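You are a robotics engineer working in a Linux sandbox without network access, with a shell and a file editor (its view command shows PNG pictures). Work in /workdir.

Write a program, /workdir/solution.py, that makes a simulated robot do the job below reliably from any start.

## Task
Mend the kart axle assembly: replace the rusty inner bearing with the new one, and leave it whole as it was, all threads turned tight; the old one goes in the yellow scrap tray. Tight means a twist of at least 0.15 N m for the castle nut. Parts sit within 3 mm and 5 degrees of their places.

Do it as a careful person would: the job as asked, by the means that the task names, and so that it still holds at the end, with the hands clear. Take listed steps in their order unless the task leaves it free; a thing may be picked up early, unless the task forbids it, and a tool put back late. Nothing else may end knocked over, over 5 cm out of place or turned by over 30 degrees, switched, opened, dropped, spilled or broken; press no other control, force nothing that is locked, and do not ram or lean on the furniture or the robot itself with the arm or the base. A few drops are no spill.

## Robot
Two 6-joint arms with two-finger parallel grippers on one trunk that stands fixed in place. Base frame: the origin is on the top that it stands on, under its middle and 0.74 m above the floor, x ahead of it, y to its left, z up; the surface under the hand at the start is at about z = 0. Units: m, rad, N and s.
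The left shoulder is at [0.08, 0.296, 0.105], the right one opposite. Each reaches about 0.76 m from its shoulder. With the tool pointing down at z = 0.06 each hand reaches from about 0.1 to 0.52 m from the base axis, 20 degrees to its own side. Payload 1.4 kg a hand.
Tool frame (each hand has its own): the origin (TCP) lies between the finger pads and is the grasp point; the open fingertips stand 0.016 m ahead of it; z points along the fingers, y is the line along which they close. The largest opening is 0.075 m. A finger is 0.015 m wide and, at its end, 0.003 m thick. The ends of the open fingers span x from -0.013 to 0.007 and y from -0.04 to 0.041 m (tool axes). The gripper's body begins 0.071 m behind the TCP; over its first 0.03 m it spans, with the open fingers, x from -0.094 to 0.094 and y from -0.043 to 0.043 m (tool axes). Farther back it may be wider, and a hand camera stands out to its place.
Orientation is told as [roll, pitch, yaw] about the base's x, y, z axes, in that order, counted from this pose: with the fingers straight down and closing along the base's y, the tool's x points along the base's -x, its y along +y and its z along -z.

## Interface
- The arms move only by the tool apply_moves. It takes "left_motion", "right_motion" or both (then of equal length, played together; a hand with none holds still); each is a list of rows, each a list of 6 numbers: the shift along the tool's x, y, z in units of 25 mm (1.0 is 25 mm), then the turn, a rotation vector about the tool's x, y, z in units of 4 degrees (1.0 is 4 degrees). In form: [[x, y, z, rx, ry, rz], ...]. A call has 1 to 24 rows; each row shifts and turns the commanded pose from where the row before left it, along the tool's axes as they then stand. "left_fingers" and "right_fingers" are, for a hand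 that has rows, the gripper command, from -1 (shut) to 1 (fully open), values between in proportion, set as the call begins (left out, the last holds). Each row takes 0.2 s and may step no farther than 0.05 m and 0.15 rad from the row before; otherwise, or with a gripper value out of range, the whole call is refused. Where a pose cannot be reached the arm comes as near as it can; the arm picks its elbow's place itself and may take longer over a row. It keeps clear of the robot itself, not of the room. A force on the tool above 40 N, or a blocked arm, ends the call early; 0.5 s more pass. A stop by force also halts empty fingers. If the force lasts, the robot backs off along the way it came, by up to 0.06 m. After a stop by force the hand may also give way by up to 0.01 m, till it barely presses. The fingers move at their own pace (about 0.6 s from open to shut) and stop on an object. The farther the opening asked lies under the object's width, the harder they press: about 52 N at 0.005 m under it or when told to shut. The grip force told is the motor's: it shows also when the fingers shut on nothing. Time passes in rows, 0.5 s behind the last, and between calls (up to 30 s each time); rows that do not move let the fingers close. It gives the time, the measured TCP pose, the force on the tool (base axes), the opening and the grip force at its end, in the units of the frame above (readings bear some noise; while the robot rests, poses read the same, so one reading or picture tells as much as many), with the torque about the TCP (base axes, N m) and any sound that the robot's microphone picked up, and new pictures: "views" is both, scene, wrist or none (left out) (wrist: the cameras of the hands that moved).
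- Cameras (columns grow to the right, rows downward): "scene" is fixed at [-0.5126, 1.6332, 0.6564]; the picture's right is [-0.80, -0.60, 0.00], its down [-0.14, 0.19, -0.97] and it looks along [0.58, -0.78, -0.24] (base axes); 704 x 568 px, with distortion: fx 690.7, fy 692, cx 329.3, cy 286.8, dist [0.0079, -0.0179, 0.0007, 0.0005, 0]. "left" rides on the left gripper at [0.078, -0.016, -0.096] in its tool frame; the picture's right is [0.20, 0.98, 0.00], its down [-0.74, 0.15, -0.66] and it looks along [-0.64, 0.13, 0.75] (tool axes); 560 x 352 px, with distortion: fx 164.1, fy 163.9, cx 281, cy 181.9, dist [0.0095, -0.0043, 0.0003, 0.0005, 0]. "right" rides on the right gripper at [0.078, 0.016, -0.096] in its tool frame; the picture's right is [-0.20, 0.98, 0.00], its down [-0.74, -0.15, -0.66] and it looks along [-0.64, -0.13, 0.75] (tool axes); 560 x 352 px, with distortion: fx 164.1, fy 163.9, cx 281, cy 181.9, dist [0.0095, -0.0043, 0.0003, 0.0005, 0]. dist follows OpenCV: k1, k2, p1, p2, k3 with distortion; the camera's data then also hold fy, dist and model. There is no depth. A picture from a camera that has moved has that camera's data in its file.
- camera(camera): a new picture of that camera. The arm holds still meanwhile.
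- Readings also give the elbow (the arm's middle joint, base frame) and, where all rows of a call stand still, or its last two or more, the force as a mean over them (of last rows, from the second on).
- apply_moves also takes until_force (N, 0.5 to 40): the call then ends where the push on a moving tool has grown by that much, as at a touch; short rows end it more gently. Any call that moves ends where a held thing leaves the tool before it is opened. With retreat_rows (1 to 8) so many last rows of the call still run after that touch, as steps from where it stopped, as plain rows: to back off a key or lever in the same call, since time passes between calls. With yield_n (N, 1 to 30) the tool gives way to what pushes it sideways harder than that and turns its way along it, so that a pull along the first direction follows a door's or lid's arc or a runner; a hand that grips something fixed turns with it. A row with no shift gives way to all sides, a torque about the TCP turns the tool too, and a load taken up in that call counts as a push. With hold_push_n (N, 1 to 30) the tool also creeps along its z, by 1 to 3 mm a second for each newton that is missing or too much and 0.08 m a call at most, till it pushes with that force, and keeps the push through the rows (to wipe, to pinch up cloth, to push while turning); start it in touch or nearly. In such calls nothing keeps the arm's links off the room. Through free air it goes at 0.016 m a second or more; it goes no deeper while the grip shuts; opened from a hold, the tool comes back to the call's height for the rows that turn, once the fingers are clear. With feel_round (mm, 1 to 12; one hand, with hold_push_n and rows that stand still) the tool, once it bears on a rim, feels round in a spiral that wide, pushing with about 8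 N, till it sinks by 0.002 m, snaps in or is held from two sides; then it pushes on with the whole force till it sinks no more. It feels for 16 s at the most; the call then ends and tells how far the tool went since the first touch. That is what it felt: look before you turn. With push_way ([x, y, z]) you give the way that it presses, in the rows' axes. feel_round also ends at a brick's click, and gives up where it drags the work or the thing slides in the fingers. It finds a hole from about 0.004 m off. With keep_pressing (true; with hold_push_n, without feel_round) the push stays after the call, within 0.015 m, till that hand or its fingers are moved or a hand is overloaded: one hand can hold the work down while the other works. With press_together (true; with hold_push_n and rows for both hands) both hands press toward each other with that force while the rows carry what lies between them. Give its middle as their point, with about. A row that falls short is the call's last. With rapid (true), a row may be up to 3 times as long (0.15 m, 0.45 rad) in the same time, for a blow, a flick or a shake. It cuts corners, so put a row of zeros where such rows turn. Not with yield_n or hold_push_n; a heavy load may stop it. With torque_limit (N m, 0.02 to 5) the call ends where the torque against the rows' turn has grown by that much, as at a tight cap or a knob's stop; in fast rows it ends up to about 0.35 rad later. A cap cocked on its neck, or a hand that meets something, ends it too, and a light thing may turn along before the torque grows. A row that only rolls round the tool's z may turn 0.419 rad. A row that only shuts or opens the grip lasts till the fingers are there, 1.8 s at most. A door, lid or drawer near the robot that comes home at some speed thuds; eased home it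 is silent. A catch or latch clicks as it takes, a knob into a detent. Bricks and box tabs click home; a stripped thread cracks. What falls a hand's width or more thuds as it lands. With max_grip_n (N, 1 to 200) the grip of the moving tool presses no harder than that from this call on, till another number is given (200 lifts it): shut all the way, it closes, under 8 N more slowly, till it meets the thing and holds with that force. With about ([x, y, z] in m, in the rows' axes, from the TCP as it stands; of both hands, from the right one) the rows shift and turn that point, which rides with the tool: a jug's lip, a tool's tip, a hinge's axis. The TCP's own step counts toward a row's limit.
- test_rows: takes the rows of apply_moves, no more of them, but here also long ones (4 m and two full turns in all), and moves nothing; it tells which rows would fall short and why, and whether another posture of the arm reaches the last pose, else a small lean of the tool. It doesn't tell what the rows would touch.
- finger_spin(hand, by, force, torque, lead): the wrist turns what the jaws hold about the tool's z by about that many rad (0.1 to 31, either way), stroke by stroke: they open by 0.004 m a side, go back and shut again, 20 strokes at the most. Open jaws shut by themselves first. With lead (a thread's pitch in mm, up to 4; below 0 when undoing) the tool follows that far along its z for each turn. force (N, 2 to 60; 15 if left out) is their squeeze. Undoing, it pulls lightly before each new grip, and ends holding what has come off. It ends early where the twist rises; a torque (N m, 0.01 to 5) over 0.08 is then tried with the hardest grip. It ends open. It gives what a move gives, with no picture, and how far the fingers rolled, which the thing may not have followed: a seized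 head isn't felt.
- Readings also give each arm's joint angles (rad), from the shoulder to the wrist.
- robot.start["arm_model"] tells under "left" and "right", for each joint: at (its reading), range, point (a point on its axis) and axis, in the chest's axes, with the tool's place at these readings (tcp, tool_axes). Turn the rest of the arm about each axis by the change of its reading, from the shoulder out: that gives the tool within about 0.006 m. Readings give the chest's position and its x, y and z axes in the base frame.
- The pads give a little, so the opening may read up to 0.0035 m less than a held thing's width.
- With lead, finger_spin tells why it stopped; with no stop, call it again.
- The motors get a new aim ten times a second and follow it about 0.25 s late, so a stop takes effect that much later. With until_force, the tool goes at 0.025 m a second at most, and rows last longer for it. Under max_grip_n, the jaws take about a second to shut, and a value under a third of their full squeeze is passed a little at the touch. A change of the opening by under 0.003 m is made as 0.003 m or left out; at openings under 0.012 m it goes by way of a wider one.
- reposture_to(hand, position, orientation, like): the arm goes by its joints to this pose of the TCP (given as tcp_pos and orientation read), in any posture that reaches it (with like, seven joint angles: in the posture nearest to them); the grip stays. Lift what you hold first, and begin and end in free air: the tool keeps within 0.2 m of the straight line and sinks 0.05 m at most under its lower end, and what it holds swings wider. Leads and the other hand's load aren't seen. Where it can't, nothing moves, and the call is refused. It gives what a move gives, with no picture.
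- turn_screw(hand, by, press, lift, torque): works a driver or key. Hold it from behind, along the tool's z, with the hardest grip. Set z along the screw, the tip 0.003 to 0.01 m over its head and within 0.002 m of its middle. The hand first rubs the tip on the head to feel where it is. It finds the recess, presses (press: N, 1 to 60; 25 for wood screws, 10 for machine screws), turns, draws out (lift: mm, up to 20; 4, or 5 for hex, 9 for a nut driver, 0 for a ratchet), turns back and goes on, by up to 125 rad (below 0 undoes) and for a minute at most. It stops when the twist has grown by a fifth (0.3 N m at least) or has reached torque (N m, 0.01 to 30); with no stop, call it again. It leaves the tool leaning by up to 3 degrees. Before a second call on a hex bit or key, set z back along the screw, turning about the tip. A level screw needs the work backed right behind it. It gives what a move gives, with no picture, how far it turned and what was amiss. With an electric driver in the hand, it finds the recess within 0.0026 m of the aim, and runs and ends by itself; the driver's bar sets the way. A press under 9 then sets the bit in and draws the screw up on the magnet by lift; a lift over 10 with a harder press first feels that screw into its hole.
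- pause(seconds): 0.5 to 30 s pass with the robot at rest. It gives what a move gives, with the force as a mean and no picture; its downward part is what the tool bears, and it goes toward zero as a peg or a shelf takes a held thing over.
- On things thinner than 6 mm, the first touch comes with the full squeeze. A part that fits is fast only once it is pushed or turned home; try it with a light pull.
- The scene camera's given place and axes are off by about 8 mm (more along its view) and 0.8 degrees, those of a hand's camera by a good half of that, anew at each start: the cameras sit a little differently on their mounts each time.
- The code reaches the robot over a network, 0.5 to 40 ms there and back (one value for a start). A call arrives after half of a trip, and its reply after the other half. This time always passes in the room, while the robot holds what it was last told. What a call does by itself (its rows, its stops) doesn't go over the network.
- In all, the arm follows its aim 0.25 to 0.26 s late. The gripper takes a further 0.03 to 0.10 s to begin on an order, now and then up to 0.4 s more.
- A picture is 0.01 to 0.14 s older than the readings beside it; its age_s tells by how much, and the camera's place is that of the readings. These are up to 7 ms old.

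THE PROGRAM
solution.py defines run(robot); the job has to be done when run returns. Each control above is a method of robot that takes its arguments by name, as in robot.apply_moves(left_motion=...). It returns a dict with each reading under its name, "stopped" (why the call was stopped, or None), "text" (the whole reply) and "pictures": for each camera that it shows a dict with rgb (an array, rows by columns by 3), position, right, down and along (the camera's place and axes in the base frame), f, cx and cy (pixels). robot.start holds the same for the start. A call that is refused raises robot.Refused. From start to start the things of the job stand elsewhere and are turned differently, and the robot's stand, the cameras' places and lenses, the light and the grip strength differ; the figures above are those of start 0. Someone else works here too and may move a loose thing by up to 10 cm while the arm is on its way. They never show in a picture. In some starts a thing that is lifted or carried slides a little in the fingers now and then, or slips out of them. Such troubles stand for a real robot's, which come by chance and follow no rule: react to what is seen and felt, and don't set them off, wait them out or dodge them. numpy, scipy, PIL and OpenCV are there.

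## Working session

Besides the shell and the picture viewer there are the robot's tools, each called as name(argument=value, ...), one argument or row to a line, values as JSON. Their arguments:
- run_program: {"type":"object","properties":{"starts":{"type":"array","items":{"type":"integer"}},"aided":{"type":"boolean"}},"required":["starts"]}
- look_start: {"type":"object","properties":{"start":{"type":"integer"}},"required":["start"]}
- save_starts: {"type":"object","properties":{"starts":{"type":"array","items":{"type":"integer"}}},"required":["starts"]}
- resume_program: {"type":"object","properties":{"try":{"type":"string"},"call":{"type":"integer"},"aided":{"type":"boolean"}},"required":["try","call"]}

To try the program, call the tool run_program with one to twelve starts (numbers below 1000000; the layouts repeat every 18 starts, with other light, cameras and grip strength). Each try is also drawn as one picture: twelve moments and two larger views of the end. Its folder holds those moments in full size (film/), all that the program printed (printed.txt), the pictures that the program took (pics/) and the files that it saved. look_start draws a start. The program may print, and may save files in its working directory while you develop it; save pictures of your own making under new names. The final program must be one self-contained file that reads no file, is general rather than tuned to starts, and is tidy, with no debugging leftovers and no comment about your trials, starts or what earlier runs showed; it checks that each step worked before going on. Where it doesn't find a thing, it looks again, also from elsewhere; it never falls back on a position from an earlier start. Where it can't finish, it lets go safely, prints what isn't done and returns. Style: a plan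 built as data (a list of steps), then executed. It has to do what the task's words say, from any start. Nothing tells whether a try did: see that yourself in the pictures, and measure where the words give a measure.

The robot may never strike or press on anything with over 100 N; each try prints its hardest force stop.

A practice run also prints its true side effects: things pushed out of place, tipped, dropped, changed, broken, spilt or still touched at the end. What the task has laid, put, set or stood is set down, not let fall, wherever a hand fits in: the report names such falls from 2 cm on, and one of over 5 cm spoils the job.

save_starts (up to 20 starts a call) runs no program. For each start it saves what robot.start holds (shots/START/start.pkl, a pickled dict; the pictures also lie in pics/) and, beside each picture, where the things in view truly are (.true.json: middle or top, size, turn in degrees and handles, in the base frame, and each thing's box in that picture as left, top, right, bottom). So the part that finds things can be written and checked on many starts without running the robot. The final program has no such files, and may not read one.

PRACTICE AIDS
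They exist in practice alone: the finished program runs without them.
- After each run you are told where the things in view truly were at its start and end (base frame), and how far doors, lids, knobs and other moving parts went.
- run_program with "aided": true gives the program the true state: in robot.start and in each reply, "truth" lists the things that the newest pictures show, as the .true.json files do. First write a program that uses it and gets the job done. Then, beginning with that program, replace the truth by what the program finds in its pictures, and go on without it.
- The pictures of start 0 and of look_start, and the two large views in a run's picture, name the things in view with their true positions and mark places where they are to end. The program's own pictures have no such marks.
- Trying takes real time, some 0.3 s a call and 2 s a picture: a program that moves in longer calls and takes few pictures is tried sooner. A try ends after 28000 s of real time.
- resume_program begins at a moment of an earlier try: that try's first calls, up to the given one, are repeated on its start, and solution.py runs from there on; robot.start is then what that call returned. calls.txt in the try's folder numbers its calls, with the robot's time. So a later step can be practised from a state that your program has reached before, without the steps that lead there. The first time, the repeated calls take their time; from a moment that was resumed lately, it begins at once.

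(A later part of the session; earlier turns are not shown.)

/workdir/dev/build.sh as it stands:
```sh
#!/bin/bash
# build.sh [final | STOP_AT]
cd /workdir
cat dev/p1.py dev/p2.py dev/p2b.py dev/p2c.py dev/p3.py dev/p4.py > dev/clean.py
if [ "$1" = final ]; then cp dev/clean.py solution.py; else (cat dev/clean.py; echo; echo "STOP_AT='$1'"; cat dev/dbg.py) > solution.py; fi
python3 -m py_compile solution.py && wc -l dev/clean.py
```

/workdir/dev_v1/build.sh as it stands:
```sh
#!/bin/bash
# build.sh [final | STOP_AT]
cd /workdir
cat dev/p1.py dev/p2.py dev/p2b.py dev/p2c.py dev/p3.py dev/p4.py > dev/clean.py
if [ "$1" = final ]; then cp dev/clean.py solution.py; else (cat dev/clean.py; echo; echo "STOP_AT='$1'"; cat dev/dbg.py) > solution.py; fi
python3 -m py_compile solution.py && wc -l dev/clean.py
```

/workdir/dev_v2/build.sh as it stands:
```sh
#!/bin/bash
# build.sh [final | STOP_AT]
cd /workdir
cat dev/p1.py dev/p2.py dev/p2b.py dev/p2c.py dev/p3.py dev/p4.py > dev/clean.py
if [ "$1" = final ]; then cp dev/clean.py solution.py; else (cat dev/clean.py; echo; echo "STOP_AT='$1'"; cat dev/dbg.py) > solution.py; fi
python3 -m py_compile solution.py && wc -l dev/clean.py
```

```bash
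cd /workdir && python3 tmp/summ.py 030_start58 030_start62 030_start65
```

```text
--- 030_start58
draw_back              #0      5s 
find_assembly          #4     38s s0.99 s0.99 s0.96 s0.98 s0.73 s0.93 s0.93 studs45.5
find_supplies          #32     0s tray0.71 arr[108.6 222.9 tray0.9 arr[107.8 222.3 tray0.39 arr[ 81.1 tray0.94 arr[106.8 223. tray0.0 None tray0.0 None tray0.85 arr[109.7 218.1 f(36,-208)0.8
set_aside dust cap     #32    30s s0.89 L-0.8 spot([-120. 0. 0.],1.027) L8.6 f(-1.1,-1.0)0.72
set_aside castle nut   #58   294s s0.75 NF NF NF NF NT spot([ 0. -120. 0.],0.3838) L10.2 f(-2.8,-1.2)0.74
set_aside collar       #278   27s s0.91 L6.6 spot([100. -60. 0.],0.4298) L10.4 f(-0.3,+0.3)0.86
set_aside outer bearin #303   29s s0.9 L-1.7 spot([-20. 120. 0.],0.9707) L10.2 f(+1.1,+1.0)0.79
set_aside hub          #330   31s s0.93 L-0.2 spot([-120. 120. 0.],1.1972) L10.5 f(+0.1,+0.0)0.83
set_aside spacer       #355   30s s0.97 L-1.8 spot([ -60. -100. 0.],0.5612) L7.6 f(-0.7,-0.4)0.91
scrap rusty bearing    #381   34s s1.0 L-1.7 tray0.91 arr[105.8 220.3 L10.5 f(+3.5,+4.7)0.91
mount new bearing      #409   53s f(+0.0,+1.3)0.88 L5.3 L5.1 s1.0 on1.54
mount spacer           #458   40s f(-0.4,-0.6)0.92 L-0.1 L7.0 s0.98 on1.59
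mount hub              #499   72s f(-0.3,-1.5)0.85 L0.3 STOP#516 !!#517'the hub is lost or out of reach') f(-43.2,+6.0)0.84 f(+1.1,+0.6)0.82 L0.1 L5.4 s0.92 on1.63
align hub              #572   15s s0.93 studs41.0 L-0.4 s0.92 studs44.0
mount outer bearing    #587   31s f(+0.6,-0.5)0.81 L-0.1 L5.3 s0.94 on1.77
mount collar           #618   32s f(-0.3,-0.5)0.87 L7.1 L5.8 s0.95 on1.55
screw castle nut       #649  340s f(-2.3,-1.5)0.77 L5.8 L5.4 STOP#896 TT s0.95 on1.41
press dust cap         #904   37s f(-0.3,-2.0)0.75 L-1.6 L7.2 SNAP L6.8 s0.92 on1.91
stand_down             #940    8s 
--- 030_start62
draw_back              #0      6s 
find_assembly          #4     38s s0.98 s0.96 s0.97 s0.98 s0.76 s0.96 s0.92 studs45.0
find_supplies          #32     0s tray0.57 arr[109.9 222.5 tray0.93 arr[108. 221.8 tray0.35 arr[ 78.1 tray0.94 arr[107. 222.7 tray0.0 None tray0.0 None tray0.55 arr[130.7 199.3 f(75,-105)0.87
set_aside dust cap     #32    35s s0.93 L-2.5 spot([-120. 0. 0.],1.1207) L8.8 f(-0.6,-0.6)0.77
set_aside castle nut   #62   299s s0.73 NF NF NF NF NF NT spot([ -60. -100. 0.],0.7428) L10.9 f(-2.1,-1.6)0.77
set_aside collar       #283   28s s0.91 L6.5 spot([-100. 60. 0.],1.1443) L10.1 f(+0.2,+0.5)0.92
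set_aside outer bearin #309   31s s0.93 L-1.2 spot([ 0. -120. 0.],0.5533) L7.9 f(-0.8,+0.0)0.84
set_aside hub          #337   34s s0.94 L-0.5 spot([-20. 140. 0.],1.0604) L10.0 f(-0.4,-0.6)0.84
set_aside spacer       #365   32s s1.0 L-1.3 spot([120. 0. 0.],0.6375) L9.5 f(+0.2,+0.5)0.93
scrap rusty bearing    #394   73s s1.0 s1.0 s0.98 s1.0 s0.97 s0.98 s1.0 s1.0 L-1.3 tray0.93 arr[105.9 221.2 L10.1 f(+5.2,-1.0)0.93
mount new bearing      #447   59s f(-0.8,+2.0)0.9 L6.3 L5.7 s1.0 on1.49
mount spacer           #494   47s f(+0.8,-0.5)0.93 L-0.0 L5.6 s1.0 on1.63
mount hub              #544   54s f(-1.0,-2.0)0.84 L-0.7 L40.0 RT L4.4 s0.72 on1.67
align hub              #593   16s s0.76 studs47.5 L-0.4 s0.73 studs45.5
mount outer bearing    #609   33s f(-1.0,-1.2)0.84 L-0.2 L7.2 s0.72 on1.84
mount collar           #642   34s f(-0.3,-1.8)0.88 L7.6 L6.4 s0.86 on1.61
screw castle nut       #677  362s f(-2.4,-2.4)0.76 L6.0 L6.0 STOP#946 TT s0.82 on1.43
press dust cap         #953   38s f(-0.2,-2.0)0.78 L-0.8 L7.1 SNAP L6.6 s0.9 on1.89
stand_down             #990    8s 
--- 030_start65
draw_back              #0      5s 
find_assembly          #4     38s s0.93 s0.95 s0.96 s0.95 s0.71 s0.9 s0.93 studs45.0
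find_supplies          #32     0s tray0.91 arr[105.9 219. tray0.64 arr[106.1 211.9 tray0.9 arr[106.6 220.8 tray0.09 arr[118.9 161.4 tray0.98 arr[107.7 219.3 tray0.96 arr[108.6 222.4 tray0.58 arr[106. 206.3 f(-162,-47)0.9
set_aside dust cap     #32    34s s0.96 L-0.9 spot([ 0. 120. 0.],-0.5015) L10.7 f(+0.2,-1.0)0.73
set_aside castle nut   #62   315s s0.91 NF NF NF NF NF NT spot([-120. 20. 0.],-1.0211) L13.2 f(+0.8,-1.0)0.73
set_aside collar       #303   30s s0.89 L7.5 spot([-100. -60. 0.],-1.0878) L12.3 f(+0.2,+0.0)0.81
set_aside outer bearin #331   30s s0.88 L-0.5 spot([ -20. -120. 0.],-0.9947) L8.8 f(+0.5,+0.0)0.66
set_aside hub          #358   37s s0.89 L-1.3 spot([-120. 120. 0.],-0.7727) L11.3 f(+0.3,+0.5)0.75
set_aside spacer       #390   31s s1.0 L0.1 spot([100. 60. 0.],-0.5118) L8.9 f(+0.7,+0.0)0.89
scrap rusty bearing    #417   34s s1.0 L-1.8 tray0.93 arr[105.5 218.9 L12.3 f(+7.0,+0.0)0.9
mount new bearing      #445   62s f(+1.0,-3.5)0.85 L10.4 L10.4 RT L7.7 s0.97 on1.44
mount spacer           #495   46s f(+0.7,+1.7)0.91 L-1.7 L6.5 s1.0 on1.63
mount hub              #542   54s f(+0.7,+0.9)0.78 L-0.1 L4.7 s0.85 on1.65
align hub              #597    2s s0.89 studs45.5
mount outer bearing    #599   40s f(+0.4,+1.8)0.67 L-0.5 L6.7 s0.9 on1.72
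mount collar           #640   31s f(+0.2,+1.2)0.84 L9.6 L7.9 s0.89 on1.36
screw castle nut       #671  355s f(+0.5,+0.0)0.75 L10.1 L12.0 RT L6.7 STOP#930 TT s0.95 on1.46
press dust cap         #937   52s f(+0.9,-0.7)0.72 L-0.9 L5.7 SNAP L4.2 s0.88 on1.83
stand_down             #990    9s 
```

View /workdir/runs/030_start62/film.png

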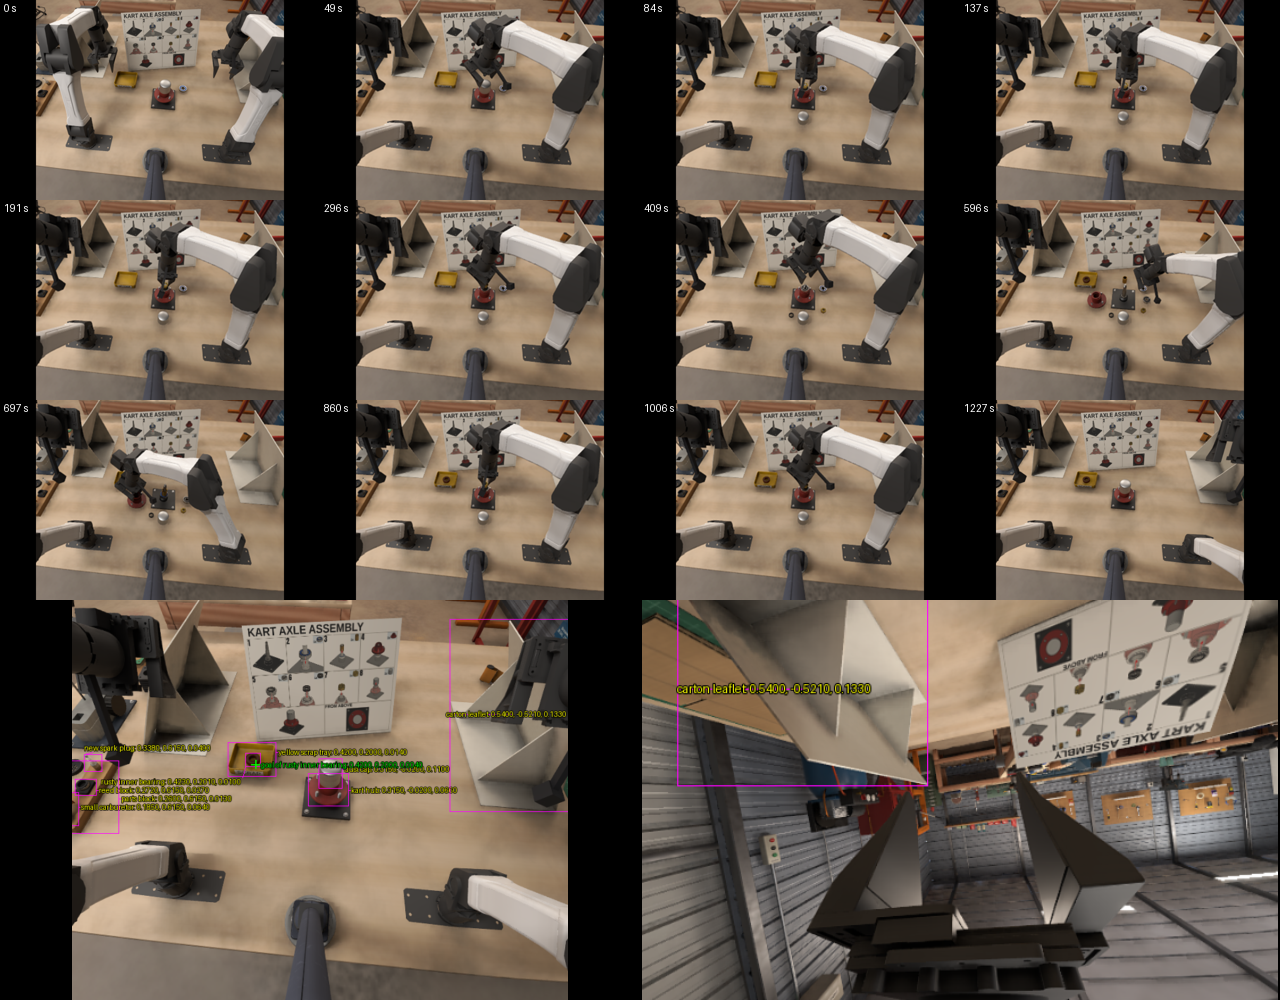

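```bash
cd /workdir && cat dev/p1.py dev/p2.py
```

```text
import math
from collections import defaultdict
from contextlib import suppress
from dataclasses import dataclass
from functools import cached_property
from itertools import product

import cv2
import numpy as np
from scipy.ndimage import binary_opening, distance_transform_edt, gaussian_filter1d, maximum_filter1d
from scipy.spatial.transform import Rotation

ORIGIN = np.zeros(3)
UP = np.array([0.0, 0.0, 1.0])
FLAT = np.eye(3)[:2]
DOWN = np.diag([-1.0, 1.0, -1.0])
JOINTS = [0, 1, 3, 4, 5, 6]
OPEN = 0.075
TIP = 0.016


class Mishap(Exception):
    """A step went wrong."""


class Lost(Mishap):
    """A part is not to be had at the place where it was last known to be."""

    def __init__(self, part, place):
        super().__init__(f"the {part.name} is lost or out of reach")
        self.part, self.place = part, place


# ---------------------------------------------------------------- geometry

def spin(vector):
    return cv2.Rodrigues(np.asarray(vector, float))[0]


def turn_of(matrix):
    return Rotation.from_matrix(matrix).as_rotvec()


def heading(yaw):
    return np.array([math.cos(yaw), math.sin(yaw), 0.0])


def bearing(vector):
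    return math.atan2(vector[1], vector[0])


def circle(radius, z, count):
    angles = np.arange(count) * 2 * math.pi / count
    return np.c_[radius * np.cos(angles), radius * np.sin(angles), np.full(count, z)]


def at(xy, z):
    return np.array([xy[0], xy[1], z])


def unit(vectors):
    return vectors / (np.linalg.norm(vectors, axis=-1, keepdims=True) + 1e-12)


def aim(yaw, lean=0.0):
    """Tool axes with level jaws and the fingers leaning from straight down toward the heading yaw."""
    return spin([0, 0, yaw]) @ spin([0, -lean, 0]) @ DOWN


def attitude(pose):
    """The yaw and the lean of a tool's pose."""
    yaw = math.atan2(-pose.R[0, 1], pose.R[1, 1])
    return yaw, math.atan2(pose.R[:, 2] @ heading(yaw), -pose.R[2, 2])


def overlap(points, drums, margin):
    """How far points have to rise to clear upright drums (x, y, radius, bottom, top)."""
    drums = np.array(drums)
    near = np.linalg.norm(points[:, None, :2] - drums[:, :2], axis=2) < drums[:, 2] + margin
    return max(0.0, np.max(near * (drums[:, 4] + margin - points[:, 2:])))


class Pose:
    """A rigid transform."""

    def __init__(self, p=(0, 0, 0), R=None):
        self.p = np.array(p, float)
        self.R = np.eye(3) if R is None else R

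    def __mul__(self, other):
        return Pose(self.p + self.R @ other.p, self.R @ other.R)

    def __call__(self, points):
        return self.p + np.asarray(points) @ self.R.T

    def inverse(self):
        return Pose(-self.R.T @ self.p, self.R.T)

    def shifted(self, step):
        return Pose(self.p + step, self.R)

    def nudged(self, x):
        return Pose(self.p + x[:3], spin(x[3:6]) @ self.R)

    def minus(self, other):
        return np.r_[self.p - other.p, turn_of(self.R @ other.R.T)]


class Chain:
    """Kinematics of one arm, as its motors read it."""

    def __init__(self, start, side):
        model, chest = start["arm_model"][side], np.array(start["chest position"])
        self.rest = np.array(model["at"])[JOINTS]
        self.limits = np.array(model["range"])[JOINTS]
        self.points = np.array(model["point"])[JOINTS] + chest
        self.axes = unit(np.array(model["axis"])[JOINTS])
        self.tool = Pose(model["tcp"] + chest, Rotation.from_matrix(np.transpose(model["tool_axes"])).as_matrix())

    def forward(self, q):
        """The tool's pose, and a point and the direction of each joint's axis."""
        frame, points, axes = Pose(), [], []
        for point, axis, angle in zip(self.points, self.axes, q - self.rest):
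            points.append(frame(point))
            axes.append(frame.R @ axis)
            R = spin(axis * angle)
            frame = frame * Pose(point - R @ point, R)
        return frame * self.tool, np.array(points), np.array(axes)

    def solve(self, pose):
        """Joint angles for a pose, and the room left to the nearest limit (below 0: out of reach)."""
        flat = pose.p - self.points[0]
        q = np.array([math.atan2(flat[1], flat[0]) * self.axes[0, 2], 0.3, 1.6, 1.1, 1.57, 0.0])
        for _ in range(40):
            tool, points, axes = self.forward(q)
            error = pose.minus(tool) * [1, 1, 1, 0.3, 0.3, 0.3]
            if np.abs(error).max() < 2e-5:
                room = np.minimum(q - self.limits[:, 0], self.limits[:, 1] - q)
                return q, min(room.min(), q[2] - 0.45)
            jac = np.vstack([np.cross(axes, tool.p - points).T, 0.3 * axes.T])
            step = np.linalg.solve(jac.T @ jac + 1e-5 * np.eye(6), jac.T @ error)
            q = q + step * min(1.0, 0.5 / np.abs(step).max())
        return q, -1.0


# ---------------------------------------------------------------- pictures

# Ranges of the three tones of View.tones.
COLOURS = {"grey": [(-0.25, -0.06), (0.07, 0.28), (-1.0, 2)], "black": [(-0.22, 0.02), (-0.04, 0.25), (-4, -0.35)],
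           "red": [(0.22, 2), (-0.06, 0.4), (-4, 0.3)], "blue": [(-2, -0.15), (0.28, 3), (-4, 1)],
           "brass": [(-0.1, 0.36), (-3, -0.25), (-4, 1)], "rust": [(0.08, 1), (-0.7, -0.02), (-4, -0.5)],
           "yellow": [(-0.1, 0.3), (-3, -0.42), (-4, 1)], "wood": [(-0.06, 0.09), (-0.14, 0.07), (-1.0, 0.6)]}


class View:
    """A picture with its lens and the pose of its camera."""

    def __init__(self, picture):
        self.image = np.asarray(picture["rgb"], np.float32)
        axes = np.transpose([picture["right"], picture["down"], picture["along"]])
        self.pose = Pose(picture["position"], Rotation.from_matrix(axes).as_matrix())
        self.K = np.array([[picture["f"], 0, picture["cx"]], [0, picture.get("fy", picture["f"]), picture["cy"]], [0, 0, 1.0]])
        self.dist = np.array(picture.get("dist", np.zeros(5)), float)
        self.blocked = np.zeros(self.image.shape[:2], np.uint8)
        self.known_slopes = {}

    @cached_property
    def tones(self):
        """Per pixel the logarithms of red over green, blue over green and green, each less that of the table."""
        red, green, blue = np.moveaxis(np.log(cv2.GaussianBlur(self.image, (0, 0), 0.6) + 8), -1, 0)
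        tones = np.dstack([red - green, blue - green, green])
        wood = (red - blue > 0.1) & (red - blue < 0.7) & (np.abs(red + blue - 2 * green) < 0.2) & (green > np.median(green) - 0.3)
        return tones - np.median(tones[wood | ~wood.any()], axis=0)

    def coloured(self, colour):
        """The mask of one of the COLOURS."""
        low, high = np.transpose(COLOURS[colour])
        return (((self.tones > low) & (self.tones < high)).all(2) & (self.blocked == 0)).astype(np.float32)

    def slopes(self, weights):
        """Products of the tones' slopes (uu, uv, vv), summed with these weights."""
        if weights not in self.known_slopes:
            du, dv = np.gradient(self.tones * np.float32(weights), axis=(1, 0))
            self.known_slopes[weights] = np.dstack([(du * du).sum(2), (du * dv).sum(2), (dv * dv).sum(2)])
        return self.known_slopes[weights]

    def project(self, points, pose=None):
        pose = pose or self.pose
        local = (np.asarray(points) - pose.p) @ pose.R
        x, y = np.moveaxis(local[..., :2] / np.maximum(local[..., 2:], 1e-3), -1, 0)
        k1, k2, p1, p2, k3 = self.dist
        r2 = np.minimum(x * x + y * y, 5.0)
        gain = 1 + r2 * (k1 + r2 * (k2 + r2 * k3))
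        u = x * gain + 2 * p1 * x * y + p2 * (r2 + 2 * x * x)
        v = y * gain + p1 * (r2 + 2 * y * y) + 2 * p2 * x * y
        return np.stack([u * self.K[0, 0] + self.K[0, 2], v * self.K[1, 1] + self.K[1, 2]], -1)

    def rays(self, pixels):
        flat = cv2.undistortPoints(np.asarray(pixels, float).reshape(-1, 1, 2), self.K, self.dist).reshape(-1, 2)
        return unit(np.c_[flat, np.ones(len(flat))] @ self.pose.R.T)

    def on_level(self, pixels, z):
        rays = self.rays(pixels)
        return self.pose.p + rays * ((z - self.pose.p[2]) / np.minimum(rays[:, 2], -1e-3))[:, None]

    def sample(self, image, pixels):
        grid = np.asarray(pixels, np.float32)
        return cv2.remap(image, grid[..., 0], grid[..., 1], cv2.INTER_LINEAR, borderMode=cv2.BORDER_REPLICATE)

    def shows(self, pixels):
        """Which pixels lie in the picture and are not covered by the hand or its load."""
        size = np.array(self.image.shape[1::-1])
        u, v = np.moveaxis(np.clip(np.round(pixels), 0, size - 1).astype(int), -1, 0)
        return ((pixels > 3) & (pixels < size - 4)).all(-1) & (self.blocked[v, u] == 0)

    def block(self, points, pose=None, margin=3):
        """Marks the outline of a convex body as covered."""
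        hull = cv2.convexHull(np.clip(self.project(points, pose), -2000, 2000).round().astype(np.int32))
        cv2.fillConvexPoly(self.blocked, hull, 1)
        cv2.polylines(self.blocked, [hull], True, 1, 2 * margin)

    def normals(self, points, tangents, pose=None):
        pixels = self.project(points, pose)
        along = unit(self.project(points + tangents * 1e-4, pose) - pixels)
        return pixels, along[..., ::-1] * [1, -1]

    def edges(self, points, tangents, colours, reach, pose=None):
        """Seeks each model point's edge along its normal; colours weigh the change (all zero: any change)."""
        pixels, normals = self.normals(points, tangents, pose)
        steps = np.arange(-reach - 3, reach + 3.01, 0.5)
        line = pixels[:, None] + normals[:, None] * steps[:, None]
        along = normals[:, None, ::-1] * [1, -1]
        profile = sum(self.sample(self.image, line + k * along) for k in (-1, 0, 1)) / 3
        slope = 2 * gaussian_filter1d(profile, 1.4, axis=1, order=1)
        colours = np.broadcast_to(colours, (len(points), 3))
        change = np.where(colours.any(1)[:, None], (slope * colours[:, None]).sum(2), np.linalg.norm(slope, axis=2) / 1.7)
        peak = (change[:, 6:-6] * np.exp(-0.5 * (steps[6:-6] / reach) ** 2)).argmax(1) + 6
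        row = np.arange(len(points))
        for _ in range(2):
            peak += (change[row, peak + 1] > change[row, peak]).astype(int) - (change[row, peak - 1] > change[row, peak])
        before, top, after = change[row, peak - 1], change[row, peak], change[row, peak + 1]
        offset = steps[peak] + 0.25 * (before - after) / np.minimum(before - 2 * top + after, -1e-6)
        strength = top * ((top >= before) & (top >= after) & self.shows(pixels))
        return pixels + normals * np.clip(offset, -reach - 2, reach + 2)[:, None], normals, strength

    def best_shift(self, points, tangents, colours, reach, pose=None, blur=2.0):
        """The shift of the whole outline, in pixels, that lays it best on the picture's edges."""
        pixels, normals = self.normals(points, tangents, pose)
        smooth = cv2.GaussianBlur(self.image, (0, 0), blur)
        slopes = [np.pad(g * (self.blocked == 0)[..., None], ((2 * reach,) * 2, (2 * reach,) * 2, (0, 0)))
                  for g in np.gradient(smooth, axis=(1, 0))]
        score = np.zeros((2 * reach + 1,) * 2)
        for (u, v), normal, colour in zip(pixels.round().astype(int) + reach, normals, np.broadcast_to(colours, (len(points), 3))):
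            du, dv = (s[max(v, 0):v + 2 * reach + 1, max(u, 0):u + 2 * reach + 1] for s in slopes)
            if min(u, v) >= 0 and du.shape[:2] == score.shape:
                score += np.clip((du * normal[0] + dv * normal[1]) @ colour, -5, 6)
        return np.array(np.unravel_index(score.argmax(), score.shape))[::-1] - reach


def hidden(eye, points, drums, pad=0.002):
    """Which points lie behind one of the drums."""
    result = np.zeros(len(points), bool)
    sight = eye - points
    rise = np.where(np.abs(sight[:, 2]) < 1e-9, 1e-9, sight[:, 2])
    for x, y, radius, bottom, top in drums:
        a, b = (bottom - pad - points[:, 2]) / rise, (top + pad - points[:, 2]) / rise
        first, last = np.maximum(np.minimum(a, b), 0), np.minimum(np.maximum(a, b), 1)
        offset = points[:, :2] - [x, y]
        nearest = -(offset * sight[:, :2]).sum(1) / ((sight[:, :2] ** 2).sum(1) + 1e-12)
        nearest = np.clip(nearest, first, np.maximum(first, last))
        result |= (last > first) & (np.linalg.norm(offset + sight[:, :2] * nearest[:, None], axis=1) < radius + pad)
    return result


def settle(misfit, x, spread, width, rounds=4):
    """Robust least squares of pixel misfits, with a prior on x about zero (spread: its covariance)."""
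    prior = np.linalg.inv(spread)
    for _ in range(rounds):
        residual = misfit(x)
        jac = np.transpose([(misfit(x + 1e-5 * step) - residual) / 1e-5 for step in np.eye(len(x))]).reshape(-1, len(x))
        weight = 1 / (1 + (residual / width) ** 2) / max(width, 0.5) ** 2
        information, pull = jac.T @ (jac * weight[:, None]), -jac.T @ (weight * residual)
        goal = information @ x + pull
        x = np.linalg.solve(information + prior, goal)
    return x, information, goal


# ---------------------------------------------------------------- known shapes

PLATE_HALF, PLATE_BOTTOM, PLATE_TOP = 0.0614, 0.0027, 0.0073
FLANGE_RADIUS, FLANGE_BOTTOM, FLANGE_TOP, STUD_CIRCLE = 0.05, 0.0466, 0.0497, 0.037
AXLE_TIP, THREAD, PITCH = 0.125, 0.009, 0.0015
AXLE = [(0, 0, 0.021, 0, 0.036), (0, 0, 0.01, 0.036, AXLE_TIP)]
TO_WOOD, FROM_RED, TO_LIGHT, ANY = (1, 0, -0.5), (-1, 1.25, 0), (0.34, 0.33, 0.33), (0, 0, 0)

# A finger's corners in tool axes, y counted outward from its pad.
FINGER = np.array([[-0.0599, 0.0032, -0.045], [-0.0066, 0, 0.0144], [0.0065, 0, 0.016], [0.0065, 0.0026, 0.016],
                   [0.0065, 0.0074, -0.0107], [0.0065, 0.0206, -0.042], [0.0065, 0.003, -0.062], [0.0065, 0.026, -0.062],
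                   [-0.06, 0.024, -0.062]])
FINGER_EDGES = [(0, 1, 14), (1, 2, 2), (2, 3, 1), (3, 4, 8), (4, 5, 10)]
PALM = np.mgrid[-0.07:0.011:2j, -0.075:0.075:2j, -0.1:-0.054:2j].reshape(3, -1).T
RAIL = np.mgrid[-0.06:0.011:5j, -0.055:0.055:7j, -0.07:-0.058:2j].reshape(3, -1).T
BODY = np.mgrid[-0.094:0.094:11j, -0.043:0.043:6j, -0.1:-0.071:2j].reshape(3, -1).T
CAMERA = np.mgrid[0.06:0.1:3j, -0.04:0.04:5j, -0.13:-0.085:3j].reshape(3, -1).T


def finger(sign, width):
    return (FINGER + [0, width / 2, 0]) * [1, sign, 1]


def grasp(point, tips, yaw, lean):
    """The tool's pose with its pads over a point and the fingertips at a height."""
    rise = TIP * math.cos(lean) + 0.0065 * math.sin(lean)
    return Pose(at(point, tips + rise) - heading(yaw) * (0.013 * math.sin(lean) - 0.002), aim(yaw, lean))


def hand_points(pose, width):
    """Points all over the gripper."""
    edges = [np.linspace(*finger(sign, width)[[a, b]], 7) for sign in (-1, 1) for a, b in ((0, 1), (2, 6), (3, 5), (5, 7), (7, 8))]
    return pose(np.vstack(edges + [RAIL, BODY, CAMERA]))


def finger_outline(width, eye):
    points, tangents = [], []
    for sign in (-1, 1):
        corners = finger(sign, width)
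        inner_face_seen = sign * eye[1] < width / 2 - 0.005
        for a, b, count in FINGER_EDGES[0 if inner_face_seen else 2:]:
            points += [corners[a] + (corners[b] - corners[a]) * u for u in np.linspace(0, 1, count + 2)[1:-1]]
            tangents += [sign * unit(corners[b] - corners[a])] * count
    return np.array(points), np.array(tangents)


def stand_outline(eye, turn, drums, with_flange):
    """The visible outline of the base plate and, while the hub is on, of its flange."""
    points, tangents = [], []
    for side in range(4):
        out, along = heading(turn + side * math.pi / 2), heading(turn + (side + 1) * math.pi / 2)
        z = PLATE_BOTTOM if eye @ out > PLATE_HALF else PLATE_TOP
        points += [(out + along * u) * PLATE_HALF + UP * z for u in np.linspace(-0.92, 0.92, 24)]
        tangents += [-along] * 24
    colours = [TO_WOOD] * len(points)
    seen = ~hidden(eye, np.array(points), drums, 0.004)
    if with_flange:
        ring = [heading(a) for a in np.linspace(0, 2 * math.pi, 60, endpoint=False)]
        rim = [out * FLANGE_RADIUS + UP * (FLANGE_BOTTOM if eye @ out > FLANGE_RADIUS else FLANGE_TOP) for out in ring]
        seen = np.r_[seen, ~hidden(eye, np.array(rim), [d for d in drums if d[2] < 0.04])]
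        points, tangents, colours = points + rim, tangents + [np.cross(out, UP) for out in ring], colours + [FROM_RED] * 60
    return np.array(points)[seen], np.array(tangents)[seen], np.array(colours)[seen]


# ---------------------------------------------------------------- calibration

class Calibration:
    """Where an arm truly is in the frame of the axle's base plate, learnt from its camera's pictures.

    The unknowns are joint offsets, the camera's seat, the arm's foot, the tool's seat, sag, and the play of the first joint.
    """

    OFFSET, SEAT, FOOT, TOOL, SAG, PLAY = slice(0, 6), slice(6, 12), slice(12, 18), slice(18, 21), slice(21, 24), 24
    SPREAD = np.r_[[0.04] * 6, [0.006] * 3, [0.007] * 3, 0.025, 0.025, 0.012, 0.008, 0.008, 0.05, [0.0015] * 3, [0.02, 0.03, 0.02], 0.0005]
    MEAN = np.r_[np.zeros(21), 0.006, 0.018, 0.0, -0.0021]
    LOOSE = np.radians([0.08, 0.05, 0.05, 0.06, 0.08, 0.1])

    def __init__(self, chain, origin):
        self.chain, self.origin = chain, Pose(origin)
        self.x = self.MEAN.copy()
        self.covariance = np.diag(self.SPREAD ** 2)
        self.seat_fit = np.zeros((6, 6)), np.zeros(6)
        self.sightings = []

    def frames(self, q, play, x=None, slack=0.0):
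        """The map from the read tool pose to the true one, and the joints' true axes."""
        x = self.x if x is None else x
        read, points, _ = self.chain.forward(q)
        lever = (read.p - 0.1 * read.R[:, 2] - points[1:4])[:, :2] @ unit((points[3] - points[0])[:2])
        angles = q + x[self.OFFSET] + slack
        angles[1:4] += x[self.SAG] * (lever - [0.25, 0.25, 0.0]) / 0.25
        angles[0] += x[self.PLAY] * play
        true, points, axes = self.chain.forward(angles)
        foot = self.origin * Pose(self.chain.points[0] + x[self.FOOT][:3], spin(x[self.FOOT][3:])) * Pose(-self.chain.points[0])
        return foot * true * Pose(x[self.TOOL]) * read.inverse(), foot(points), axes @ foot.R.T

    def seat(self, given, x=None):
        """The camera's true pose in tool axes."""
        return given.nudged((self.x if x is None else x)[self.SEAT])

    def camera(self, shot, x=None):
        """The camera's pose for a picture and how it moves with each joint."""
        mapping, points, axes = self.frames(shot["q"], shot["play"], x)
        pose = mapping * shot["tool"] * self.seat(shot["seat"], x)
        return pose, np.vstack([np.cross(axes, pose.p - points).T, axes.T])

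    def linearised(self, shot):
        pose, by_joint = self.camera(shot)
        by_x = np.transpose([self.camera(shot, self.x + 1e-5 * step)[0].minus(pose) / 1e-5 for step in np.eye(len(self.x))])
        return pose, by_x, by_joint

    def expect(self, shot):
        pose, by_x, by_joint = self.linearised(shot)
        return pose, by_x @ self.covariance @ by_x.T + (by_joint * self.LOOSE ** 2) @ by_joint.T

    def learn(self, shot=None):
        """Takes in a measured camera pose; returns the joint slack that this picture alone calls for."""
        if shot:
            self.sightings.append(shot)
        slack = np.zeros(6)
        early = len(self.sightings) <= 8
        for _ in range(2 if early else 1):
            information = np.diag(self.SPREAD ** -2.0)
            goal = information @ self.MEAN
            information[self.SEAT, self.SEAT] += self.seat_fit[0]
            goal[self.SEAT] += self.seat_fit[1]
            for seen in self.sightings:
                if early or "terms" not in seen:
                    pose, by_x, by_joint = self.linearised(seen)
                    loose = (by_joint * self.LOOSE ** 2) @ by_joint.T
                    damp = np.linalg.inv(np.eye(6) + seen["information"] @ loose)
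                    pull = damp @ (seen["goal"] - seen["information"] @ (pose.minus(seen["about"]) - by_x @ self.x))
                    seen["terms"] = by_x, by_joint, damp @ seen["information"], pull
                by_x, _, weight, pull = seen["terms"]
                information += by_x.T @ weight @ by_x
                goal += by_x.T @ pull
            self.covariance = np.linalg.inv(information)
            self.x = self.covariance @ goal
        if shot:
            by_x, by_joint, weight, pull = shot["terms"]
            slack = self.LOOSE ** 2 * (by_joint.T @ (pull - weight @ by_x @ self.x))
        return slack


def without_last(information, goal, spread):
    """Drops the last unknown, the blur's widening of edges, from a fit."""
    share = information[:-1, -1] / (information[-1, -1] + spread ** -2)
    return information[:-1, :-1] - np.outer(share, information[-1, :-1]), goal[:-1] - share * goal[-1]


def fit_seat(shots):
    """Fits the camera's seat to the fingers' outline in pictures (view, given seat, opening)."""
    view, given, width = shots[0]
    spread = np.diag(np.r_[Calibration.SPREAD[Calibration.SEAT], 0.2] ** 2)
    best = None
    for depth in (-0.01, 0.0, 0.01):
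        pose = given.shifted(given.R[:, 2] * depth)
        shift = view.best_shift(*finger_outline(width, pose.p), np.array(TO_LIGHT), 24, pose)
        x = np.r_[pose.p - given.p - given.R[:, :2] @ shift * 0.115 / view.K[0, 0], np.zeros(4)]
        for reach in (6, 4, 3, 2, 2):
            found = []
            for picture, seat, opening in shots:
                points, tangents = finger_outline(opening, seat.p + x[:3])
                pixels, normals, strength = picture.edges(points, tangents, TO_LIGHT, reach, seat.nudged(x))
                found.append((picture, seat, points[strength > 4], pixels[strength > 4], normals[strength > 4], len(points)))

            def misfit(x):
                return np.concatenate([((v.project(p, s.nudged(x)) - m) * n).sum(1) + 0.25 + x[6] for v, s, p, m, n, _ in found])

            x, information, goal = settle(misfit, x, spread, 0.2 * reach)
        share = (np.abs(misfit(x)) < 0.6).sum() / sum(f[-1] for f in found)
        if best is None or share > best[0]:
            best = share, without_last(information, goal, 0.2)
    return best


def fit_stand(view, expected, spread, outline):
    """Fits the camera's pose to the base plate; gives the share of the outline that was found, and the fit."""
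    x = np.zeros(7)
    jac = np.transpose([(view.project(UP * 0.02, expected.nudged(1e-5 * s)) - view.project(UP * 0.02, expected)) / 1e-5 for s in np.eye(6)])
    doubt = math.sqrt(np.trace(jac @ spread @ jac.T))
    if doubt > 2 and len(outline(expected.p)[0]):
        shift = view.best_shift(*outline(expected.p), int(min(50, 6 + 3 * doubt)), expected)
        x[:6] = spread @ jac.T @ np.linalg.solve(jac @ spread @ jac.T, shift)
    prior = np.diag(np.r_[np.full(3, 0.0005), np.full(3, 0.001), 0.15] ** 2)
    prior[:6, :6] += spread
    for reach in (8, 5, 3, 2, 2) if doubt > 2 else (4, 2, 2):
        pose = expected.nudged(x)
        points, tangents, colours = outline(pose.p)
        count = view.shows(view.project(points, pose)).sum() if len(points) else 0
        if count < 20:
            return 0.0, None
        pixels, normals, strength = view.edges(points, tangents, colours, reach, pose)
        points, pixels, normals = (a[strength > 3.5] for a in (points, pixels, normals))

        def misfit(x):
            return ((view.project(points, expected.nudged(x)) - pixels) * normals).sum(1) + 0.25 + x[6]

        x, information, goal = settle(misfit, x, prior, 0.18 * reach)
    return (np.abs(misfit(x)) < 0.6).sum() / count, without_last(information, goal, 0.15)
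```

```bash
cd /workdir && cat dev/p2b.py dev/p2c.py; grep -l -i "crack" runs/02[5-9]*/trace.txt runs/030*/trace.txt; grep -h -o "heard[^|]*" runs/025*/trace.txt runs/030*/trace.txt | sed 's/[0-9.]\+/N/g' | sort | uniq -c
```

```text
# ---------------------------------------------------------------- the parts

@dataclass(eq=False)
class Part:
    """A round part. Lengths are in m, heights count from its bottom."""

    name: str
    steps: list     # (radius, bottom, top) of each step of its outside
    rings: list     # radii of further circles on its top
    colour: str
    patch: tuple    # (radius, height) of a circle that shows this colour
    seat: float     # height of its bottom on the axle
    hold: float     # height of the fingertips that hold it
    width: float    # what the opening reads then
    gap: float      # opening with which the fingers come and go
    least: float    # agreement with a picture from which it counts as found
    lean: float = 0.3
    weights: tuple = (1, 1, 0.8)    # of the tones whose edges outline it

    @property
    def radius(self):
        return max(step[0] for step in self.steps)

    @property
    def height(self):
        return self.steps[-1][2]

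    def drums(self, p):
        return [(p[0], p[1], radius, p[2] + bottom, p[2] + top) for radius, bottom, top in self.steps]

    def on_side(self):
        """The poses in which it can lie on its side over the origin."""
        along_x = Pose((-self.height / 2, 0, self.radius), spin([0, math.pi / 2, 0]))
        rolls = len(self.steps) == 1 and self.height > 1.5 * self.radius
        return [Pose(R=spin(UP * yaw)) * along_x for yaw in np.radians(np.arange(0, 180, 6)) if rolls]

    def outline(self, eye):
        """Points and tangents of the edges that show from an eye in the part's own frame."""
        points, tangents = [], []
        for radius, z in [(s[0], z) for s in self.steps for z in s[1:]] + [(r, self.height) for r in self.rings]:
            out = circle(1.0, 0.0, int(12 + 1000 * radius))
            points.append(out * radius + UP * z)
            tangents.append(np.cross(UP, out))
        for radius, bottom, top in self.steps:
            for sign in (-1, 1):
                angle = bearing(eye) + sign * math.acos(min(1.0, radius / math.hypot(*eye[:2])))
                z = np.arange(bottom + 0.002, top - 0.001, 0.004)
                points.append(heading(angle) * radius + z[:, None] * UP)
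                tangents.append(np.tile(UP, (len(z), 1)))
        points, tangents = np.vstack(points), np.vstack(tangents)
        seen = ~hidden(eye, points, self.drums((0, 0, 0)), -0.0004)
        return points[seen], tangents[seen]


CAP = Part("dust cap", [(0.0253, 0, 0.047)], [], "grey", (0.014, 0.049), 0.085, 0.018, 0.0503, OPEN, 0.55, weights=(2, 2, 0.8))
NUT = Part("castle nut", [(0.0127, 0, 0.0138)], [], "brass", (0.008, 0.008), 0.111, 0.002, 0.023, 0.04, 0.55, weights=(1, 2, 0.2))
COLLAR = Part("collar", [(0.0127, 0, 0.009)], [0.008], "black", (0.0103, 0.009), 0.101, 0.001, 0.024, 0.034, 0.68)
OUTER = Part("outer bearing", [(0.0162, 0, 0.008), (0.02, 0.008, 0.016)], [0.016, 0.0107, 0.0076], "black", (0.0133, 0.016), 0.085, 0.0105, 0.038, 0.054, 0.58)
HUB = Part("hub", [(0.05, 0.0086, 0.0117), (0.026, 0.0117, 0.047), (0.023, 0.047, 0.055)], [0.017], "red", (0.045, 0.012), 0.038, 0.034, 0.0506, 0.062, 0.55)
SPACER = Part("spacer", [(0.0126, 0, 0.0365)], [0.0102], "brass", (0.006, 0.018), 0.048, 0.021, 0.0239, 0.04, 0.68)
OLD = Part("rusty bearing", [(0.021, 0, 0.012)], [0.019, 0.0127, 0.0102], "rust", (0.019, 0.007), 0.036, 0.0025, 0.04, 0.056, 0.55, lean=0.5)
NEW = Part("new bearing", [(0.021, 0, 0.012)], [0.0188, 0.0124], "blue", (0.0156, 0.012), 0.036, 0.001, 0.04, 0.056, 0.6, lean=0.5)


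def agreement(view, part, pose, shifts, softness, covers=()):
    """How well the picture's edges agree with a part's outline at a pose, for each of several shifts (1 at best)."""
    points, tangents = part.outline(pose.inverse()(view.pose.p))
    points, tangents = pose(points), tangents @ pose.R.T
    pixels, normals = view.normals(points, tangents)
    keep = view.shows(pixels) & ~hidden(view.pose.p, points, covers, 0.001)
    if keep.sum() < max(12, 0.3 * len(keep)):
        return np.zeros(len(shifts))
    xx, xy, yy = np.moveaxis(view.sample(view.slopes(part.weights), view.project(points[keep] + shifts[:, None])), -1, 0)
    u, v = normals[keep].T
    across = xx * u * u + 2 * xy * u * v + yy * v * v
    return ((2 * across - xx - yy) / np.sqrt((xx + yy + 1e-6) * (xx + yy + softness ** 2))).mean(1)


def lattice(reach, step, *axes):
    """Shifts on a grid along some axes."""
    line = np.arange(-round(reach / step), round(reach / step) + 1) * step
    return np.stack(np.meshgrid(*[line] * len(axes)), -1).reshape(-1, len(axes)) @ np.array(axes, float)


def fit_part(view, part, pose, reach, axes, covers=()):
    """Shifts a part along some axes to where the picture shows it; gives its pose and the agreement there."""
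    for span, step, softness in ((reach, 0.001, 0.04), (0.0015, 0.00025, 0.15)):
        shifts = lattice(span, step, *axes)
        pose = pose.shifted(shifts[agreement(view, part, pose, shifts, softness, covers).argmax()])
    return pose, agreement(view, part, pose, np.zeros((1, 3)), 0.04, covers)[0]


# ---------------------------------------------------------------- finding things

TRAY_AREA, TRAY_FLOOR, TRAY_TOP = 0.012, 0.004, 0.028
CELL = 0.002
PLAN_VIEW = lattice(0.45, CELL, *FLAT).reshape(451, 451, 3)


def from_above(view, colour, z, covers=()):
    """A level grid about the camera, and where on it the picture shows a colour."""
    points = PLAN_VIEW + at(view.pose.p, z)
    pixels = view.project(points)
    mask = view.sample(view.coloured(colour), pixels) * view.shows(pixels)
    mask[mask > 0] *= ~hidden(view.pose.p, points[mask > 0], covers, 0.004)
    return points, mask


def candidates(view, part, bottom, covers=()):
    """Places where a part's colour shows in a patch of its size, best first."""
    points, mask = from_above(view, part.colour, bottom + part.patch[1], covers)
    size = round((1.6 * part.radius + 0.005) / CELL)
    distance = np.hypot(*np.mgrid[-size - 1:size + 2, -size - 1:size + 2])
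    inner, outer = (np.maximum(0, 1 - np.abs(distance - radius)) for radius in (part.patch[0] / CELL, size))
    share = cv2.filter2D(mask, -1, inner / inner.sum() - outer / outer.sum())
    share[(np.linalg.norm(points - view.pose.p, axis=2) > 0.5) | (np.linalg.norm(points, axis=2) > 0.45)] = 0
    peaks = []
    while len(peaks) < 5 and share.max() > 0.22:
        row, column = np.unravel_index(share.argmax(), share.shape)
        peaks.append(at(points[row, column], 0.0))
        cv2.circle(share, (int(column), int(row)), size // 2, 0, -1)
    return peaks


def colour_share(view, part, pose):
    return view.sample(view.coloured(part.colour), view.project(pose(circle(*part.patch, 24)))[None]).mean()


def find_part(view, part, covers, heaps, hint, postures):
    """Where a part is on the table, clear of other things, and its axis; places near the hint count for more."""
    best, found = 0.0, None
    for guess, posture in product(candidates(view, part, 0.0, covers) + ([] if hint is None else [hint]), postures):
        pose, score = fit_part(view, part, posture.shifted(guess), 0.012, FLAT, covers)
        place, axis = pose.p - posture.p, pose.R[:, 2]
        if hint is not None:
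            score += max(0.0, 0.1 - np.linalg.norm(place - hint))
        clear = overlap(place[None], AXLE + heaps, 0.02) < 0.1 and overlap(place[None], covers, 0.002) < 0.01
        if (score > max(best, part.least if axis[2] > 0.5 else 0.64) and clear
                and np.linalg.norm(place) > part.radius + 0.018 and colour_share(view, part, Pose(place)) > 0.2):
            best, found = score, (place, axis)
    return found


def shows_on_axle(view, part, seat):
    shaft = [] if part in (NUT, CAP) else [(0, 0, 0.006, OLD.seat, AXLE_TIP)]
    pose, score = fit_part(view, part, Pose(seat), 0.002, FLAT, shaft)
    return score + colour_share(view, part, pose) > 1.0


def find_studs(views, covers):
    """The bearing of the hub's four studs, which show against its red flange."""
    points = np.vstack([circle(STUD_CIRCLE, FLANGE_TOP + z, 720) for z in (0.004, 0.009, 0.014)])
    pale = seen = 0
    for view in views:
        pixels = view.project(points)
        backed = np.linalg.norm(view.on_level(pixels, FLANGE_TOP)[:, :2], axis=1) < FLANGE_RADIUS - 0.002
        clear = backed & view.shows(pixels) & ~hidden(view.pose.p, points, [drum for drum in covers if drum[2] < STUD_CIRCLE])
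        pale += ((1 - view.sample(view.coloured("red"), pixels[None])[0]) * clear).reshape(-1, 180).sum(0)
        seen += clear.reshape(-1, 180).sum(0)
    return gaussian_filter1d(pale / np.maximum(seen, 1), 10, mode="wrap").argmax() * math.tau / 720


def find_tray(view, covers):
    """The share of the yellow tray that the picture shows, and the corners of that piece."""
    inside = True
    for z in (0.002, TRAY_TOP):
        points, mask = from_above(view, "yellow", z, covers)
        mask = np.uint8((mask > 0.5) & (np.linalg.norm(points, axis=2) < 0.45))
        count, labels, stats, _ = cv2.connectedComponentsWithStats(cv2.morphologyEx(mask, cv2.MORPH_CLOSE, np.ones((5, 5))))
        if count < 2:
            return 0.0, None
        patch = np.uint8(labels == 1 + stats[1:, cv2.CC_STAT_AREA].argmax())
        inside &= cv2.fillConvexPoly(patch, cv2.convexHull(cv2.findNonZero(patch)), 1) > 0
    if not inside.any():
        return 0.0, None
    corners = cv2.boxPoints(cv2.minAreaRect(np.float32(points[inside][:, :2])))
    return inside.sum() * CELL ** 2 / TRAY_AREA, np.c_[corners, np.zeros(4)]
     21 heard: pop
     21 heard: snap
```

```bash
cd /workdir && dev/build.sh final && grep -n -i "truth\|pickle\|open(" solution.py; cp solution.py dev/final_a.py
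```

```text
1727 dev/clean.py
```

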